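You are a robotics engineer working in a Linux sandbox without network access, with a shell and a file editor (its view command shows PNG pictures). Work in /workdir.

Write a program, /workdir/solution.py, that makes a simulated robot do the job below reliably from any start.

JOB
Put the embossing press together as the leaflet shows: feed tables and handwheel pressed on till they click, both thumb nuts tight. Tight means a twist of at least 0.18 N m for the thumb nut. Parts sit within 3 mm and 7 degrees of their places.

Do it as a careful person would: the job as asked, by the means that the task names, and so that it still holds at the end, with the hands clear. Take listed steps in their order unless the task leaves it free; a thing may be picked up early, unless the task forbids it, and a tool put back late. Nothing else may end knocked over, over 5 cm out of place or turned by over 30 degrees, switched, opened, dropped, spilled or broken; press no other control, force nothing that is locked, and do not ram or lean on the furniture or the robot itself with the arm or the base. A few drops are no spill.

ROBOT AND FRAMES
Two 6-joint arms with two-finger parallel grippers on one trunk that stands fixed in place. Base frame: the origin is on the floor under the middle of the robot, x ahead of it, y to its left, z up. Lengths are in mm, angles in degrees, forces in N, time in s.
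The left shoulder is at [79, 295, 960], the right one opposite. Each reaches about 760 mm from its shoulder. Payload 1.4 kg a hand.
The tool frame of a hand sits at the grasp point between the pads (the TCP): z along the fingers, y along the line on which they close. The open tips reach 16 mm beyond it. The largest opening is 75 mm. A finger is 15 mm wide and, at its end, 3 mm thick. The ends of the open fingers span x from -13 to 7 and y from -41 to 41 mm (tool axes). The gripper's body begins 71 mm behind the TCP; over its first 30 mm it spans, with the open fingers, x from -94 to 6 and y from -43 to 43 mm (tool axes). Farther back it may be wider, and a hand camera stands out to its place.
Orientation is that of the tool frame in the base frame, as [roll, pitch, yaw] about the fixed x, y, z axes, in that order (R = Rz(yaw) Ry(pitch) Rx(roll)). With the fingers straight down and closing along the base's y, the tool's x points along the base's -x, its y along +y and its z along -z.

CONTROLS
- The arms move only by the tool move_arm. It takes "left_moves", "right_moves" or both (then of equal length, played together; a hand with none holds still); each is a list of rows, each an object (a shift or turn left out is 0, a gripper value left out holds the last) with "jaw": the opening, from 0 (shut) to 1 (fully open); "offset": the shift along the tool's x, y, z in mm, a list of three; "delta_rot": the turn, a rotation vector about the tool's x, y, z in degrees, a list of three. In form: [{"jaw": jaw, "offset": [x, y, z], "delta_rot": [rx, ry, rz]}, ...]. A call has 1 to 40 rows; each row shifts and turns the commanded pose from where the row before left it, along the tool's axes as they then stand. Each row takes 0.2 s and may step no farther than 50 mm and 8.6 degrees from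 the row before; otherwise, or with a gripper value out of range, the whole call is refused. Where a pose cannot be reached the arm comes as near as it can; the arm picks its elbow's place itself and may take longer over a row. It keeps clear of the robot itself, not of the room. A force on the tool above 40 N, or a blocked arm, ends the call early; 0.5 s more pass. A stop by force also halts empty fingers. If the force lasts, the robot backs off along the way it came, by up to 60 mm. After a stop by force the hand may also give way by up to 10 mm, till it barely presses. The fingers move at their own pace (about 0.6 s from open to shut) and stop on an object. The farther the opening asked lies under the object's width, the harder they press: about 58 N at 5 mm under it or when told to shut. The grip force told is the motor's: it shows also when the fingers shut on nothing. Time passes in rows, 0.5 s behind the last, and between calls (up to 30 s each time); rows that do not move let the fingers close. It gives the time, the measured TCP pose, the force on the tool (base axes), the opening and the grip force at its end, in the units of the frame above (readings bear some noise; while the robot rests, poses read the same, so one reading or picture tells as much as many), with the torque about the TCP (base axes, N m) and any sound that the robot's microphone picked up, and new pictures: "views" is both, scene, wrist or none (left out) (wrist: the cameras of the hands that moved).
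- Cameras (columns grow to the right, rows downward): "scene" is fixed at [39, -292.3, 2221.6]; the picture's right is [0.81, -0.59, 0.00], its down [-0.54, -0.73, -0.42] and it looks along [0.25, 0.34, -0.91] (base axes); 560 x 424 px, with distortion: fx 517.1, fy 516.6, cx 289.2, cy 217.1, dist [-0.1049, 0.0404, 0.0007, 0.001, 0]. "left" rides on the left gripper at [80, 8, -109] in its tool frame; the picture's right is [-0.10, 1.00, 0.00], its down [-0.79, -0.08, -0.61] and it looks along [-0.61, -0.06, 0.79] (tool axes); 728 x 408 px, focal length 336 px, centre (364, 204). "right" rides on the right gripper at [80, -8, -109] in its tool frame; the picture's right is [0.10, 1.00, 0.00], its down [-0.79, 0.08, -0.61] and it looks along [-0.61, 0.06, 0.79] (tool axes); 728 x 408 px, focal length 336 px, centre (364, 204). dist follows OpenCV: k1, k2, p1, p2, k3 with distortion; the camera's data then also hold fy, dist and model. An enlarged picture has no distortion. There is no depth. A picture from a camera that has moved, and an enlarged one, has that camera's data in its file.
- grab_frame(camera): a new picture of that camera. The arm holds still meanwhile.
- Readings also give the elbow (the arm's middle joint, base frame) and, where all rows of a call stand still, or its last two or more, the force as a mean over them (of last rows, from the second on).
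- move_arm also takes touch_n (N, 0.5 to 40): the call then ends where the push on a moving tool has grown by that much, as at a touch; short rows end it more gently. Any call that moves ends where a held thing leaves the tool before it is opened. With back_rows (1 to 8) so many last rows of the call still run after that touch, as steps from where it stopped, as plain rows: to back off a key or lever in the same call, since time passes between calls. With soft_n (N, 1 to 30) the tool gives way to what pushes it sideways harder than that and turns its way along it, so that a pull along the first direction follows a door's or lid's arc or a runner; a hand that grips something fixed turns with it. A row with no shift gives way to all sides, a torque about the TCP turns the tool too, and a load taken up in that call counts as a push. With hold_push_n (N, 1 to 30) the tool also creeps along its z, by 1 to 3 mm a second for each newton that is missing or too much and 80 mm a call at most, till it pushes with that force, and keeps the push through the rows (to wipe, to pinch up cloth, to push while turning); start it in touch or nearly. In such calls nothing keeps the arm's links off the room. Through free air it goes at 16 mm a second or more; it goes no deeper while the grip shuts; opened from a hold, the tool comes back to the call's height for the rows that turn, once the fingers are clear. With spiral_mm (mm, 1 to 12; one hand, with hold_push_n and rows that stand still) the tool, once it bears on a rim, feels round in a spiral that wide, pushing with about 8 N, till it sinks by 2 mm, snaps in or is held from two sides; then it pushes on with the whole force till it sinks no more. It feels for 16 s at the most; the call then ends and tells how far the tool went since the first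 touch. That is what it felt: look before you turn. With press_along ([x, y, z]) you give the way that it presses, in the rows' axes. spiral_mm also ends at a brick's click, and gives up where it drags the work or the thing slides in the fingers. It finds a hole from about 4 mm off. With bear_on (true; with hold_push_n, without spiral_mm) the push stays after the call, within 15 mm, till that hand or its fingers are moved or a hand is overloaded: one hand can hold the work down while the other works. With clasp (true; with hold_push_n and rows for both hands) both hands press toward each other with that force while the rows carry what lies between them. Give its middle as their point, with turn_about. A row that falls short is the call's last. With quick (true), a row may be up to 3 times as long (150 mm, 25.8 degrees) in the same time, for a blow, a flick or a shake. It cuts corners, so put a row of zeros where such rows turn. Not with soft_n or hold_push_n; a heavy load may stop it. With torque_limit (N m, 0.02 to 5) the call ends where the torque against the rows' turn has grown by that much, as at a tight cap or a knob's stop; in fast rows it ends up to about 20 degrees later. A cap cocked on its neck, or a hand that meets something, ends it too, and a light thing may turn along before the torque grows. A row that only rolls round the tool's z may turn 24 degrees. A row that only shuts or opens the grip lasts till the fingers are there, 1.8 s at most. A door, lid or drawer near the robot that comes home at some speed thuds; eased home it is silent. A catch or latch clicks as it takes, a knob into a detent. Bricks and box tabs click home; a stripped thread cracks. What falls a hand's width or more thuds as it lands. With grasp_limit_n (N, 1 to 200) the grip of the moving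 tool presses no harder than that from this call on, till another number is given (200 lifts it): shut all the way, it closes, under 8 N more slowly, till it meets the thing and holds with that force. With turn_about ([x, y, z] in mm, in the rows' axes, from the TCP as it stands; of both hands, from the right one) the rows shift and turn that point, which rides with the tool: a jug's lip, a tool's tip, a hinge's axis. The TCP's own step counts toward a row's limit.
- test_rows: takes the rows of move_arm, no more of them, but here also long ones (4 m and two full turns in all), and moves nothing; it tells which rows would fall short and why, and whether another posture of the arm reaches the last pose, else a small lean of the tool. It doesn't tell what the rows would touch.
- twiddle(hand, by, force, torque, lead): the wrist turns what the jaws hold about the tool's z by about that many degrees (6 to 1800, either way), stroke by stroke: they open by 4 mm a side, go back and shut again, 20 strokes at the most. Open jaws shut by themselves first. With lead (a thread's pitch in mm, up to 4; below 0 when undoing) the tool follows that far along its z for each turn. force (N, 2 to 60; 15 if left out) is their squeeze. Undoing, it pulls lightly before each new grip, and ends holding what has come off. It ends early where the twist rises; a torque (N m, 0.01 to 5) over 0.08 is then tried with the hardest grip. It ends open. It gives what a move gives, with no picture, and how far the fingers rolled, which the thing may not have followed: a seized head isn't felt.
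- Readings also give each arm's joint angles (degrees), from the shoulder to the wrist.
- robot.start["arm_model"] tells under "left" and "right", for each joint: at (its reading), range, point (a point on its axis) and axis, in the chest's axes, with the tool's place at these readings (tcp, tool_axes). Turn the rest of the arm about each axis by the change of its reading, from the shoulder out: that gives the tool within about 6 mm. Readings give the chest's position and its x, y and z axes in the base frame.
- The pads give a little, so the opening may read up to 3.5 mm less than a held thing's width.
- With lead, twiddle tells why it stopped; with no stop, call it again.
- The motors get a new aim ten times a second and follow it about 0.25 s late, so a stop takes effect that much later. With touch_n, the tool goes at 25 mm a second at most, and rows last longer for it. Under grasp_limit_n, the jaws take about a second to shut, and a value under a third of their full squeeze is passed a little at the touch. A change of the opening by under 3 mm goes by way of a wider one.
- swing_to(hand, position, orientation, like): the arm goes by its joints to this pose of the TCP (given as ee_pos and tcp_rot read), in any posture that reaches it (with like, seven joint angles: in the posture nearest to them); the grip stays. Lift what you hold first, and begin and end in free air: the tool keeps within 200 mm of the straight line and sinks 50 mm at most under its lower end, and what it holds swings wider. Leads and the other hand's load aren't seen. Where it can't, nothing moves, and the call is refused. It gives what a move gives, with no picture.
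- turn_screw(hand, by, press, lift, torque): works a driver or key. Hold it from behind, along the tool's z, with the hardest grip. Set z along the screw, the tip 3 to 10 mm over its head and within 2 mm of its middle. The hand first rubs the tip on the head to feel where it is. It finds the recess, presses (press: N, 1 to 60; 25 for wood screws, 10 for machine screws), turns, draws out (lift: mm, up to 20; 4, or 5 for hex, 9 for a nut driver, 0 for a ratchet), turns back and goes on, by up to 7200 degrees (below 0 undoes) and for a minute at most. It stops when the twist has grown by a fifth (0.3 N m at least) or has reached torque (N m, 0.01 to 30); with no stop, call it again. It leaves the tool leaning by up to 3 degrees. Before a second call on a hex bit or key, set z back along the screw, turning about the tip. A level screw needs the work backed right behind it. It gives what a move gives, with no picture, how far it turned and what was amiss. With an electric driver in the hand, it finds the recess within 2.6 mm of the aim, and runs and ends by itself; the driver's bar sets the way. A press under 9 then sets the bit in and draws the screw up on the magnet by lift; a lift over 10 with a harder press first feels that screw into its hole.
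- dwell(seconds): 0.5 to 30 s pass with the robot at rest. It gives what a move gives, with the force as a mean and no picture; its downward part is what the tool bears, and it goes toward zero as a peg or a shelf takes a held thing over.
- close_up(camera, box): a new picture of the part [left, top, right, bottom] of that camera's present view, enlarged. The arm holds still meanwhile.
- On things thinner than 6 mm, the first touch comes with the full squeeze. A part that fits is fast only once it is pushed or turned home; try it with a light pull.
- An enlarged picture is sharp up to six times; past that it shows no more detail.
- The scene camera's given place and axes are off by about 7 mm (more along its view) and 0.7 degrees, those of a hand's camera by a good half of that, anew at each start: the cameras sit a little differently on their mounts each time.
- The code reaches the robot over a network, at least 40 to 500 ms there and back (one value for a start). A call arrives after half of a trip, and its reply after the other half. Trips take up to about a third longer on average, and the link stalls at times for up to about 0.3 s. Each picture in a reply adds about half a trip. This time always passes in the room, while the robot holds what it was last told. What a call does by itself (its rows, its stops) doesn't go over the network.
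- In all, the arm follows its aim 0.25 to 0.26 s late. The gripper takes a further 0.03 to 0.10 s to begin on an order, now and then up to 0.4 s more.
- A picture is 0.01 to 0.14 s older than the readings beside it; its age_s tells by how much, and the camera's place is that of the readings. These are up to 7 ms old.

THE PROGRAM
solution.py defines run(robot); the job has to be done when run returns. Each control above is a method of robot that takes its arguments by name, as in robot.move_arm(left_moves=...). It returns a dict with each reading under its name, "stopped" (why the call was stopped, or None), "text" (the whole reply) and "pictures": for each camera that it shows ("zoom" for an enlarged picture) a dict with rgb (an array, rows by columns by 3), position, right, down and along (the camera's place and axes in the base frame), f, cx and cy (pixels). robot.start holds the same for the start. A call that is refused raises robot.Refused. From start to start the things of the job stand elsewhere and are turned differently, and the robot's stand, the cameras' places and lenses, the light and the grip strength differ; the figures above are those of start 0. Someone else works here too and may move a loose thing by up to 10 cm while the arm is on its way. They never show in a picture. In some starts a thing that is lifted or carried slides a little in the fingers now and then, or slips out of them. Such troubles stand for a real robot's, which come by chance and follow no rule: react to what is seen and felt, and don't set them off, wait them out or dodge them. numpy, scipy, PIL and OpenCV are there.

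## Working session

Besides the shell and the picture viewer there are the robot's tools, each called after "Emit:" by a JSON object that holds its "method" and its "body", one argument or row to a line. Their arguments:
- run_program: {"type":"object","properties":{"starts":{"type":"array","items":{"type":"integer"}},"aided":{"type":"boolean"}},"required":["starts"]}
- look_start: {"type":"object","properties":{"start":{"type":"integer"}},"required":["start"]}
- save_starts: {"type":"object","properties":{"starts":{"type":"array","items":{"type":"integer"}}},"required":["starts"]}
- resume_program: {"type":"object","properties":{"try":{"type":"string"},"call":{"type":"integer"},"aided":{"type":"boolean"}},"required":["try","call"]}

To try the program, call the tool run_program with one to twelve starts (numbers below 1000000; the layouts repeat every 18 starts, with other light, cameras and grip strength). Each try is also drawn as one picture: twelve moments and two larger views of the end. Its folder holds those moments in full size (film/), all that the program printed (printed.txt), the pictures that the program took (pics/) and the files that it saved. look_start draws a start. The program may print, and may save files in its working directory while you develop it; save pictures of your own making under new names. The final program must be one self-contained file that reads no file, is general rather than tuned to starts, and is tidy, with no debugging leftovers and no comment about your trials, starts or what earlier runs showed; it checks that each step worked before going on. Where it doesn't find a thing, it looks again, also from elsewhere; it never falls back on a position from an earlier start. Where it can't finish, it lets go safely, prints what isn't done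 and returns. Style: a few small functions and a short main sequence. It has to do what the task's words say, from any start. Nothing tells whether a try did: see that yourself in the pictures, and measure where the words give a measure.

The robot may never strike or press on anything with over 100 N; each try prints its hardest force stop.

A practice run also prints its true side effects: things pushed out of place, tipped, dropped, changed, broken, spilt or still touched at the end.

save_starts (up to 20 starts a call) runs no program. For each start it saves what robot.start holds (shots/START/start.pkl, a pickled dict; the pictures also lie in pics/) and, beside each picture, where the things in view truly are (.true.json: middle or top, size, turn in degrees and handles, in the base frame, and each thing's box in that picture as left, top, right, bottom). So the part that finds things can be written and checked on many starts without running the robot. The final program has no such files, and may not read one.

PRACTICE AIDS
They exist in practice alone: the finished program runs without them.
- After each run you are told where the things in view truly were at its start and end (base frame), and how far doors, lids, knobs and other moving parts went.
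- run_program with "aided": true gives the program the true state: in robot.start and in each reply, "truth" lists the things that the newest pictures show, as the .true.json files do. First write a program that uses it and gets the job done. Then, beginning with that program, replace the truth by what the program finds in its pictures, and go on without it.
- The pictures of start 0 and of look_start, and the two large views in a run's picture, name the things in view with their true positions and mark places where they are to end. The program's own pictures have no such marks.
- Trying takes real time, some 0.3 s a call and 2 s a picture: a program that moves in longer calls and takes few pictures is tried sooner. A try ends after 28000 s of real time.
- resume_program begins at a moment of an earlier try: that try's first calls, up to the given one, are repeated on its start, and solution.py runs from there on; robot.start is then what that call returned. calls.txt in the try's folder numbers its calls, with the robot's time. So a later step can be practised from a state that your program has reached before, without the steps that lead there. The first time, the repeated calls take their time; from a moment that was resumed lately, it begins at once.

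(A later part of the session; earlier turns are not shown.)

Emit:
{"method": "run_program", "body": {
  "starts": [333,334,335,336,337,338,339,340,341,342]
}}

```text
start 333: the program ran to its end; ended at 1247 s after 705 calls; force stops 0; side effects: none; picture: runs/030_start333/film.png
truly, at the start (base frame, mm): press frame middle [530.0, -112.0, 813.0], turned -177.0 degrees; steel roller middle [451.0, 82.0, 780.0], turned 180.0 degrees; brass roller middle [516.0, 90.0, 780.0], turned 180.0 degrees; bearing block middle [320.0, -345.0, 769.0], turned 62.0 degrees; bearing block middle [383.0, -221.0, 775.0], turned 89.0 degrees; bridge bar middle [520.0, -295.0, 778.0], turned -90.0 degrees; feed table middle [377.0, 135.0, 781.0], turned -93.0 degrees; thumb nut middle [340.0, -238.0, 774.0], turned 74.0 degrees; feed table middle [417.0, -148.0, 781.0], turned -119.0 degrees; thumb nut middle [329.0, -87.0, 772.0], turned -119.0 degrees; handwheel middle [441.0, -345.0, 790.0], turned 180.0 degrees; press leaflet middle [480.0, 440.0, 893.0], turned -68.0 degrees; rest block middle [520.0, -295.0, 773.0], turned -90.0 degrees
truly, at the end (base frame, mm): press frame middle [446.0, -89.0, 814.0], turned -76.0 degrees; steel roller middle [448.0, -96.0, 798.0], turned -166.0 degrees; brass roller middle [447.0, -88.0, 827.0], turned -166.0 degrees; bearing block middle [459.0, -138.0, 812.0], turned 104.0 degrees; bridge bar middle [446.0, -90.0, 843.0], turned -76.0 degrees; feed table middle [482.0, -80.0, 796.0], turned -76.0 degrees; thumb nut middle [421.0, -44.0, 861.0], turned 171.0 degrees; feed table middle [411.0, -99.0, 796.0], turned -76.0 degrees; thumb nut middle [472.0, -134.0, 861.0], turned 114.0 degrees; handwheel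 middle [464.0, -161.0, 798.0], turned 14.0 degrees; press leaflet middle [480.0, 440.0, 893.0], turned -68.0 degrees; rest block middle [528.0, -298.0, 773.0], turned -104.0 degrees; card blank middle [620.0, -480.0, 760.0], turned -93.0 degrees
Trouble: the right arm: stopped in row 7 (right hand): the held thing left the tool; the commanded pose is now the measured one.
Trouble: the fingers missed the nut.
The press is put together.

start 334: the program ran to its end; ended at 1424 s after 670 calls; force stops 0; side effects: none; picture: runs/030_start334/film.png
truly, at the start (base frame, mm): press frame middle [514.0, 89.0, 814.0], turned 47.0 degrees; steel roller middle [451.0, 282.0, 780.0], turned 180.0 degrees; brass roller middle [516.0, 290.0, 780.0], turned -180.0 degrees; bearing block middle [307.0, 150.0, 769.0], turned 62.0 degrees; bearing block middle [311.0, 56.0, 769.0], turned 165.0 degrees; bridge bar middle [520.0, -95.0, 778.0], turned -90.0 degrees; feed table middle [357.0, 343.0, 781.0], turned -57.0 degrees; thumb nut middle [389.0, -192.0, 771.0], turned 68.0 degrees; feed table middle [318.0, 224.0, 779.0], turned -99.0 degrees; thumb nut middle [490.0, -241.0, 768.0], turned -78.0 degrees; handwheel middle [441.0, -145.0, 790.0], turned 180.0 degrees; grey kit board middle [445.0, 100.0, 765.0], turned -90.0 degrees; card blank middle [630.0, -370.0, 760.0], turned -83.0 degrees; cutting plate middle [645.0, 281.0, 761.0], turned -85.0 degrees; card blank middle [620.0, -280.0, 760.0], turned -93.0 degrees; rest block middle [520.0, -95.0, 773.0], turned -90.0 degrees
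truly, at the end (base frame, mm): press frame middle [369.0, -40.0, 814.0], turned 118.0 degrees; steel roller middle [365.0, -34.0, 798.0], turned 29.0 degrees; brass roller middle [369.0, -40.0, 826.0], turned 28.0 degrees; bearing block middle [345.0, 3.0, 812.0], turned 118.0 degrees; bearing block middle [393.0, -84.0, 812.0], turned 118.0 degrees; bridge bar middle [370.0, -40.0, 843.0], turned 119.0 degrees; feed table middle [401.0, -22.0, 796.0], turned -62.0 degrees; thumb nut middle [333.0, -3.0, 861.0], turned -116.0 degrees; feed table middle [336.0, -58.0, 796.0], turned 118.0 degrees; thumb nut middle [405.0, -78.0, 861.0], turned -24.0 degrees; handwheel middle [333.0, 25.0, 798.0], turned 28.0 degrees; press leaflet middle [480.0, 640.0, 893.0], turned -68.0 degrees
The press is put together.

start 335: the program ran to its end; ended at 1129 s after 639 calls; force stops 0; side effects: none; picture: runs/030_start335/film.png
truly, at the start (base frame, mm): press frame middle [389.0, 58.0, 814.0], turned -90.0 degrees; steel roller middle [451.0, 232.0, 780.0], turned 180.0 degrees; brass roller middle [516.0, 240.0, 780.0], turned 180.0 degrees; bearing block middle [542.0, 135.0, 775.0], turned 3.0 degrees; bearing block middle [343.0, -177.0, 775.0], turned 61.0 degrees; bridge bar middle [402.0, -321.0, 770.0], turned 146.0 degrees; feed table middle [377.0, 285.0, 781.0], turned -93.0 degrees; thumb nut middle [387.0, -103.0, 774.0], turned -32.0 degrees; feed table middle [324.0, 186.0, 780.0], turned 43.0 degrees; thumb nut middle [519.0, 61.0, 774.0], turned 18.0 degrees; handwheel middle [441.0, -195.0, 790.0], turned 180.0 degrees; grey kit board middle [445.0, 50.0, 765.0], turned -90.0 degrees; rest block middle [520.0, -145.0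, 773.0], turned -90.0 degrees; tag die middle [612.0, -99.0, 764.0], turned -98.0 degrees; press leaflet middle [480.0, 590.0, 893.0], turned -68.0 degrees; cutting plate middle [645.0, 231.0, 761.0], turned -85.0 degrees
truly, at the end (base frame, mm): press frame middle [375.0, 29.0, 814.0], turned -75.0 degrees; steel roller middle [377.0, 22.0, 798.0], turned -164.0 degrees; brass roller middle [376.0, 30.0, 827.0], turned -165.0 degrees; bearing block middle [362.0, 77.0, 812.0], turned -75.0 degrees; bridge bar middle [376.0, 29.0, 843.0], turned -75.0 degrees; feed table middle [411.0, 38.0, 796.0], turned -75.0 degrees; thumb nut middle [402.0, -16.0, 861.0], turned 54.0 degrees; feed table middle [340.0, 19.0, 796.0], turned -75.0 degrees; thumb nut middle [349.0, 73.0, 861.0], turned -66.0 degrees; handwheel middle [395.0, -43.0, 798.0], turned -164.0 degrees; press leaflet middle [480.0, 590.0, 893.0], turned -68.0 degrees
The press is put together.

start 336: the program ran to its end; ended at 2874 s after 2097 calls; force stops 0; side effects: none; picture: runs/030_start336/film.png
truly, at the start (base frame, mm): press frame middle [380.0, 0.0, 814.0], turned -90.0 degrees; steel roller middle [351.0, 182.0, 780.0], turned 180.0 degrees; brass roller middle [416.0, 190.0, 780.0], turned 180.0 degrees; bearing block middle [224.0, -40.0, 770.0], turned -100.0 degrees; bearing block middle [398.0, -98.0, 775.0], turned -174.0 degrees; bridge bar middle [420.0, -195.0, 778.0], turned -90.0 degrees; feed table middle [222.0, 217.0, 780.0], turned -177.0 degrees; thumb nut middle [286.0, -198.0, 774.0], turned 142.0 degrees; feed table middle [262.0, 38.0, 781.0], turned 121.0 degrees; thumb nut middle [226.0, -174.0, 770.0], turned 59.0 degrees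; handwheel middle [341.0, -245.0, 790.0], turned 180.0 degrees; rest block middle [420.0, -195.0, 773.0], turned -90.0 degrees; grey kit board middle [345.0, 0.0, 765.0], turned -90.0 degrees; tag die middle [512.0, -149.0, 764.0], turned -98.0 degrees; tree die middle [517.0, -203.0, 764.0], turned -84.0 degrees; die tray middle [540.0, -175.0, 765.0], turned -87.0 degrees
truly, at the end (base frame, mm): press frame middle [365.0, 20.0, 814.0], turned -75.0 degrees; steel roller middle [351.0, 182.0, 780.0], turned 180.0 degrees; brass roller middle [416.0, 190.0, 780.0], turned 180.0 degrees; bearing block middle [224.0, -40.0, 770.0], turned -100.0 degrees; bearing block middle [398.0, -98.0, 775.0], turned -174.0 degrees; bridge bar middle [420.0, -195.0, 778.0], turned -90.0 degrees; feed table middle [214.0, 196.0, 789.0], turned -162.0 degrees; thumb nut middle [286.0, -198.0, 774.0], turned 142.0 degrees; feed table middle [401.0, 29.0, 796.0], turned 105.0 degrees; thumb nut middle [226.0, -174.0, 770.0], turned 59.0 degrees; handwheel middle [341.0, -245.0, 790.0], turned 180.0 degrees; press leaflet middle [380.0, 540.0, 893.0], turned -68.0 degrees; card blank middle [520.0, -380.0, 760.0], turned -93.0 degrees; card blank middle [530.0, -470.0, 760.0], turned -83.0 degrees; rest block middle [420.0, -195.0, 773.0], turned -90.0 degrees; card blank middle [525.0, -295.0, 760.0], turned -86.0 degrees
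truly, parts that move: punch lever turns from 0 (shut) to 14 (open) degrees: -0 at the start, -0 to -0 on the way, -0 at the end
Trouble: the fingers missed the table.
Trouble: no table was found.
Trouble: no table was found.
Trouble: no table was found.
Trouble: the table is not where it was.
Trouble: no table was found.
Trouble: no table was found.
Trouble: no table was found.
Trouble: the table is not where it was.
Trouble: no table was found.
Trouble: no table was found.
Trouble: no table was found.
Trouble: the fingers missed the table.
Not done: feed tables, steel roller, bearing blocks, brass roller, bridge bar, thumb nuts, handwheel.

start 337: the program ran to its end; ended at 1521 s after 734 calls; force stops 0; side effects: none; picture: runs/030_start337/film.png
truly, at the start (base frame, mm): press frame middle [519.0, -1.0, 814.0], turned -69.0 degrees; steel roller middle [451.0, 182.0, 780.0], turned 180.0 degrees; brass roller middle [516.0, 190.0, 780.0], turned 180.0 degrees; bearing block middle [306.0, 51.0, 769.0], turned -28.0 degrees; bearing block middle [359.0, -22.0, 775.0], turned 107.0 degrees; bridge bar middle [520.0, -195.0, 778.0], turned -90.0 degrees; feed table middle [374.0, -81.0, 781.0], turned -100.0 degrees; thumb nut middle [417.0, -188.0, 774.0], turned 12.0 degrees; feed table middle [385.0, 110.0, 781.0], turned -51.0 degrees; thumb nut middle [328.0, -247.0, 771.0], turned 43.0 degrees; handwheel middle [441.0, -245.0, 790.0], turned 180.0 degrees; grey kit board middle [445.0, 0.0, 765.0], turned -90.0 degrees; rest block middle [520.0, -195.0, 773.0], turned -90.0 degrees; tag die middle [612.0, -149.0, 764.0], turned -98.0 degrees; tree die middle [617.0, -203.0, 764.0], turned -84.0 degrees; die tray middle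 [640.0, -175.0, 765.0], turned -87.0 degrees
truly, at the end (base frame, mm): press frame middle [387.0, -18.0, 814.0], turned -76.0 degrees; steel roller middle [389.0, -26.0, 798.0], turned -165.0 degrees; brass roller middle [386.0, -18.0, 827.0], turned -166.0 degrees; bearing block middle [374.0, 31.0, 812.0], turned 104.0 degrees; bearing block middle [399.0, -67.0, 812.0], turned 104.0 degrees; bridge bar middle [387.0, -19.0, 843.0], turned -76.0 degrees; feed table middle [423.0, -9.0, 796.0], turned -76.0 degrees; thumb nut middle [361.0, 27.0, 861.0], turned 44.0 degrees; feed table middle [351.0, -27.0, 796.0], turned -76.0 degrees; thumb nut middle [412.0, -64.0, 861.0], turned 142.0 degrees; handwheel middle [406.0, -90.0, 798.0], turned -166.0 degrees; press leaflet middle [480.0, 540.0, 893.0], turned -68.0 degrees; rest block middle [520.0, -195.0, 773.0], turned -90.0 degrees
The press is put together.

start 338: the program ran to its end; ended at 1291 s after 745 calls; force stops 0; side effects: none; picture: runs/030_start338/film.png
truly, at the start (base frame, mm): press frame middle [437.0, -38.0, 813.0], turned 166.0 degrees; steel roller middle [351.0, 132.0, 780.0], turned 180.0 degrees; brass roller middle [416.0, 140.0, 780.0], turned 180.0 degrees; bearing block middle [463.0, -160.0, 772.0], turned -8.0 degrees; bearing block middle [286.0, -11.0, 775.0], turned 13.0 degrees; bridge bar middle [237.0, -335.0, 770.0], turned 100.0 degrees; feed table middle [277.0, 185.0, 781.0], turned -93.0 degrees; thumb nut middle [448.0, -319.0, 774.0], turned -51.0 degrees; feed table middle [238.0, -6.0, 781.0], turned 94.0 degrees; thumb nut middle [238.0, -124.0, 774.0], turned -107.0 degrees; handwheel middle [341.0, -295.0, 790.0],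 turned 180.0 degrees; grey kit board middle [345.0, -50.0, 765.0], turned -90.0 degrees; rest block middle [420.0, -245.0, 773.0], turned -90.0 degrees; card blank middle [520.0, -430.0, 760.0], turned -93.0 degrees; card blank middle [530.0, -520.0, 760.0], turned -83.0 degrees; card blank middle [525.0, -345.0, 760.0], turned -86.0 degrees
truly, at the end (base frame, mm): press frame middle [408.0, -34.0, 814.0], turned -77.0 degrees; steel roller middle [409.0, -40.0, 798.0], turned -167.0 degrees; brass roller middle [408.0, -32.0, 827.0], turned -167.0 degrees; bearing block middle [396.0, 16.0, 812.0], turned 103.0 degrees; bearing block middle [419.0, -83.0, 812.0], turned -77.0 degrees; bridge bar middle [407.0, -33.0, 843.0], turned -77.0 degrees; feed table middle [372.0, -42.0, 796.0], turned -78.0 degrees; thumb nut middle [432.0, -79.0, 861.0], turned 56.0 degrees; feed table middle [444.0, -25.0, 796.0], turned 103.0 degrees; thumb nut middle [384.0, 12.0, 861.0], turned -43.0 degrees; handwheel middle [424.0, -106.0, 798.0], turned -167.0 degrees; press leaflet middle [380.0, 490.0, 893.0], turned -68.0 degrees; rest block middle [420.0, -245.0, 773.0], turned -90.0 degrees; card blank middle [520.0, -430.0, 760.0], turned -93.0 degrees; card blank middle [525.0, -345.0, 760.0], turned -86.0 degrees; card blank middle [530.0, -520.0, 760.0], turned -83.0 degrees
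Trouble: the press frame was not made out.
Trouble: the press frame was not made out.
The press is put together.

start 339: the program ran to its end; ended at 1638 s after 803 calls; force stops 0; side effects: none; picture: runs/030_start339/film.png
truly, at the start (base frame, mm): press frame middle [528.0, -113.0, 813.0], turned 175.0 degrees; steel roller middle [451.0, 82.0, 780.0], turned 180.0 degrees; brass roller middle [516.0, 90.0, 780.0], turned 180.0 degrees; bearing block middle [399.0, -396.0, 772.0], turned 65.0 degrees; bearing block middle [358.0, -158.0, 775.0], turned -71.0 degrees; bridge bar middle [520.0, -295.0, 778.0], turned -90.0 degrees; feed table middle [327.0, 113.0, 780.0], turned -175.0 degrees; thumb nut middle [328.0, -280.0, 771.0], turned -138.0 degrees; feed table middle [353.0, -60.0, 781.0], turned 141.0 degrees; thumb nut middle [373.0, -339.0, 774.0], turned -96.0 degrees; handwheel middle [441.0, -345.0, 790.0], turned 180.0 degrees; grey kit board middle [445.0, -100.0, 765.0], turned -90.0 degrees; rest block middle [520.0, -295.0, 773.0], turned -90.0 degrees; press leaflet middle [480.0, 440.0, 893.0], turned -68.0 degrees; cutting plate middle [645.0, 81.0, 761.0], turned -85.0 degrees
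truly, at the end (base frame, mm): press frame middle [445.0, -101.0, 814.0], turned -75.0 degrees; steel roller middle [447.0, -108.0, 798.0], turned -165.0 degrees; brass roller middle [445.0, -100.0, 827.0], turned -165.0 degrees; bearing block middle [431.0, -52.0, 812.0], turned -75.0 degrees; bridge bar middle [444.0, -100.0, 843.0], turned 104.0 degrees; feed table middle [480.0, -92.0, 796.0], turned 105.0 degrees; thumb nut middle [419.0, -56.0, 861.0], turned -85.0 degrees; feed table middle [409.0, -111.0, 796.0], turned 105.0 degrees; thumb nut middle [471.0, -146.0, 861.0], turned -9.0 degrees; handwheel middle [464.0, -173.0, 798.0], turned -165.0 degrees; press leaflet middle [480.0, 440.0, 893.0], turned -68.0 degrees; rest block middle [517.0, -295.0, 773.0], turned -90.0 degrees; card blank middle [620.0, -480.0, 760.0], turned -93.0 degrees
Trouble: the press frame was not made out.
Trouble: the table lies otherwise than it seemed.
Trouble: the block is not where it was.
Trouble: the wheel is not where it was.
Trouble: the wheel is not where it was.
The press is put together.

start 340: the program ran to its end; ended at 1615 s after 897 calls; force stops 0; side effects: none; picture: runs/030_start340/film.png
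truly, at the start (base frame, mm): press frame middle [505.0, 60.0, 814.0], turned -52.0 degrees; steel roller middle [551.0, 232.0, 780.0], turned 180.0 degrees; brass roller middle [616.0, 240.0, 780.0], turned 180.0 degrees; bearing block middle [454.0, -179.0, 775.0], turned 173.0 degrees; bearing block middle [619.0, -38.0, 775.0], turned 6.0 degrees; bridge bar middle [620.0, -145.0, 778.0], turned -90.0 degrees; feed table middle [418.0, 291.0, 779.0], turned 83.0 degrees; thumb nut middle [510.0, -84.0, 774.0], turned -32.0 degrees; feed table middle [413.0, 206.0, 775.0], turned -89.0 degrees; thumb nut middle [564.0, -327.0, 768.0], turned -149.0 degrees; handwheel middle [541.0, -195.0, 790.0], turned 180.0 degrees; grey kit board middle [545.0, 50.0, 765.0], turned -90.0 degrees
truly, at the end (base frame, mm): press frame middle [478.0, 102.0, 814.0], turned -106.0 degrees; steel roller middle [476.0, 95.0, 798.0], turned 164.0 degrees; brass roller middle [478.0, 103.0, 827.0], turned 164.0 degrees; bearing block middle [492.0, 151.0, 812.0], turned 74.0 degrees; bridge bar middle [478.0, 102.0, 843.0], turned 73.0 degrees; feed table middle [442.0, 113.0, 796.0], turned 73.0 degrees; thumb nut middle [477.0, 50.0, 861.0], turned -128.0 degrees; feed table middle [513.0, 92.0, 796.0], turned -106.0 degrees; thumb nut middle [479.0, 154.0, 861.0], turned -92.0 degrees; handwheel middle [457.0, 31.0, 798.0], turned 164.0 degrees; press leaflet middle [580.0, 590.0, 893.0], turned -68.0 degrees
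The press is put together.

start 341: the program ran to its end; ended at 1176 s after 581 calls; force stops 0; side effects: none; picture: runs/030_start341/film.png
truly, at the start (base frame, mm): press frame middle [430.0, -50.0, 814.0], turned -90.0 degrees; steel roller middle [401.0, 132.0, 780.0], turned 180.0 degrees; brass roller middle [466.0, 140.0, 780.0], turned 180.0 degrees; bearing block middle [494.0, -351.0, 770.0], turned -179.0 degrees; bearing block middle [488.0, 43.0, 775.0], turned -104.0 degrees; bridge bar middle [419.0, -414.0, 770.0], turned 92.0 degrees; feed table middle [311.0, 170.0, 781.0], turned 147.0 degrees; thumb nut middle [276.0, -210.0, 769.0], turned -131.0 degrees; feed table middle [303.0, 19.0, 781.0], turned 141.0 degrees; thumb nut middle [305.0, -369.0, 768.0], turned -156.0 degrees; handwheel middle [391.0, -295.0, 790.0], turned 180.0 degrees; press leaflet middle [430.0, 490.0, 893.0], turned -68.0 degrees; grey kit board middle [395.0, -50.0, 765.0], turned -90.0 degrees; rest block middle [470.0, -245.0, 773.0], turned -90.0 degrees; tag die middle [562.0, -199.0, 764.0], turned -98.0 degrees; tree die middle [567.0, -253.0, 764.0], turned -84.0 degrees
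truly, at the end (base frame, mm): press frame middle [393.0, -72.0, 814.0], turned -46.0 degrees; steel roller middle [398.0, -77.0, 798.0], turned -136.0 degrees; brass roller middle [392.0, -72.0, 827.0], turned -136.0 degrees; bearing block middle [428.0, -108.0, 812.0], turned -46.0 degrees; bearing block middle [358.0, -35.0, 812.0], turned 134.0 degrees; bridge bar middle [393.0, -73.0, 843.0], turned 134.0 degrees; feed table middle [366.0, -97.0, 796.0], turned 134.0 degrees; thumb nut middle [437.0, -99.0, 861.0], turned 23.0 degrees; feed table middle [420.0, -46.0, 796.0], turned 134.0 degrees; thumb nut middle [349.0, -45.0, 861.0], turned -10.0 degrees; handwheel middle [445.0, -125.0, 798.0], turned -136.0 degrees; press leaflet middle [430.0, 490.0, 893.0], turned -68.0 degrees; rest block middle [470.0, -245.0, 773.0], turned -90.0 degrees; card blank middle [570.0, -430.0, 760.0], turned -93.0 degrees; card blank middle [575.0, -345.0, 760.0], turned -86.0 degrees; card blank middle [580.0, -520.0, 760.0], turned -83.0 degrees
The press is put together.

start 342: the program ran to its end; ended at 1302 s after 809 calls; force stops 0; side effects: none; picture: runs/030_start342/film.png
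truly, at the start (base frame, mm): press frame middle [480.0, 100.0, 814.0], turned -90.0 degrees; steel roller middle [451.0, 282.0, 780.0], turned 180.0 degrees; brass roller middle [516.0, 290.0, 780.0], turned 180.0 degrees; bearing block middle [398.0, -209.0, 769.0], turned 89.0 degrees; bearing block middle [546.0, 13.0, 775.0], turned 162.0 degrees; bridge bar middle [520.0, -95.0, 778.0], turned -90.0 degrees; feed table middle [315.0, 322.0, 779.0], turned 96.0 degrees; thumb nut middle [402.0, -53.0, 774.0], turned -73.0 degrees; feed table middle [375.0, 133.0, 781.0], turned -96.0 degrees; thumb nut middle [517.0, -195.0, 770.0], turned -1.0 degrees; handwheel middle [441.0, -145.0, 790.0], turned 180.0 degrees; grey kit board middle [445.0, 100.0, 765.0], turned -90.0 degrees; cutting plate middle [645.0, 281.0, 761.0], turned -85.0 degrees; card blank middle [630.0, -370.0, 760.0], turned -83.0 degrees; card blank middle [620.0, -280.0, 760.0], turned -93.0 degrees; rest block middle [520.0, -95.0, 773.0], turned -90.0 degrees
truly, at the end (base frame, mm): press frame middle [377.0, 53.0, 814.0], turned -76.0 degrees; steel roller middle [379.0, 47.0, 798.0], turned -166.0 degrees; brass roller middle [376.0, 54.0, 826.0], turned -166.0 degrees; bearing block middle [364.0, 102.0, 812.0], turned 104.0 degrees; bridge bar middle [376.0, 54.0, 843.0], turned -77.0 degrees; feed table middle [412.0, 63.0, 796.0], turned 105.0 degrees; thumb nut middle [402.0, 8.0, 861.0], turned 53.0 degrees; feed table middle [341.0, 44.0, 796.0], turned -76.0 degrees; thumb nut middle [351.0, 99.0, 861.0], turned 144.0 degrees; handwheel middle [395.0, -18.0, 798.0], turned -166.0 degrees; press leaflet middle [480.0, 640.0, 893.0], turned -68.0 degrees; grey kit board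 middle [445.0, 100.0, 765.0], turned -90.0 degrees; card blank middle [630.0, -370.0, 760.0], turned -83.0 degrees
Trouble: the steel is not where it was.
Trouble: the steel is not where it was.
Trouble: the bridge lies otherwise than it seemed.
The press is put together.
```

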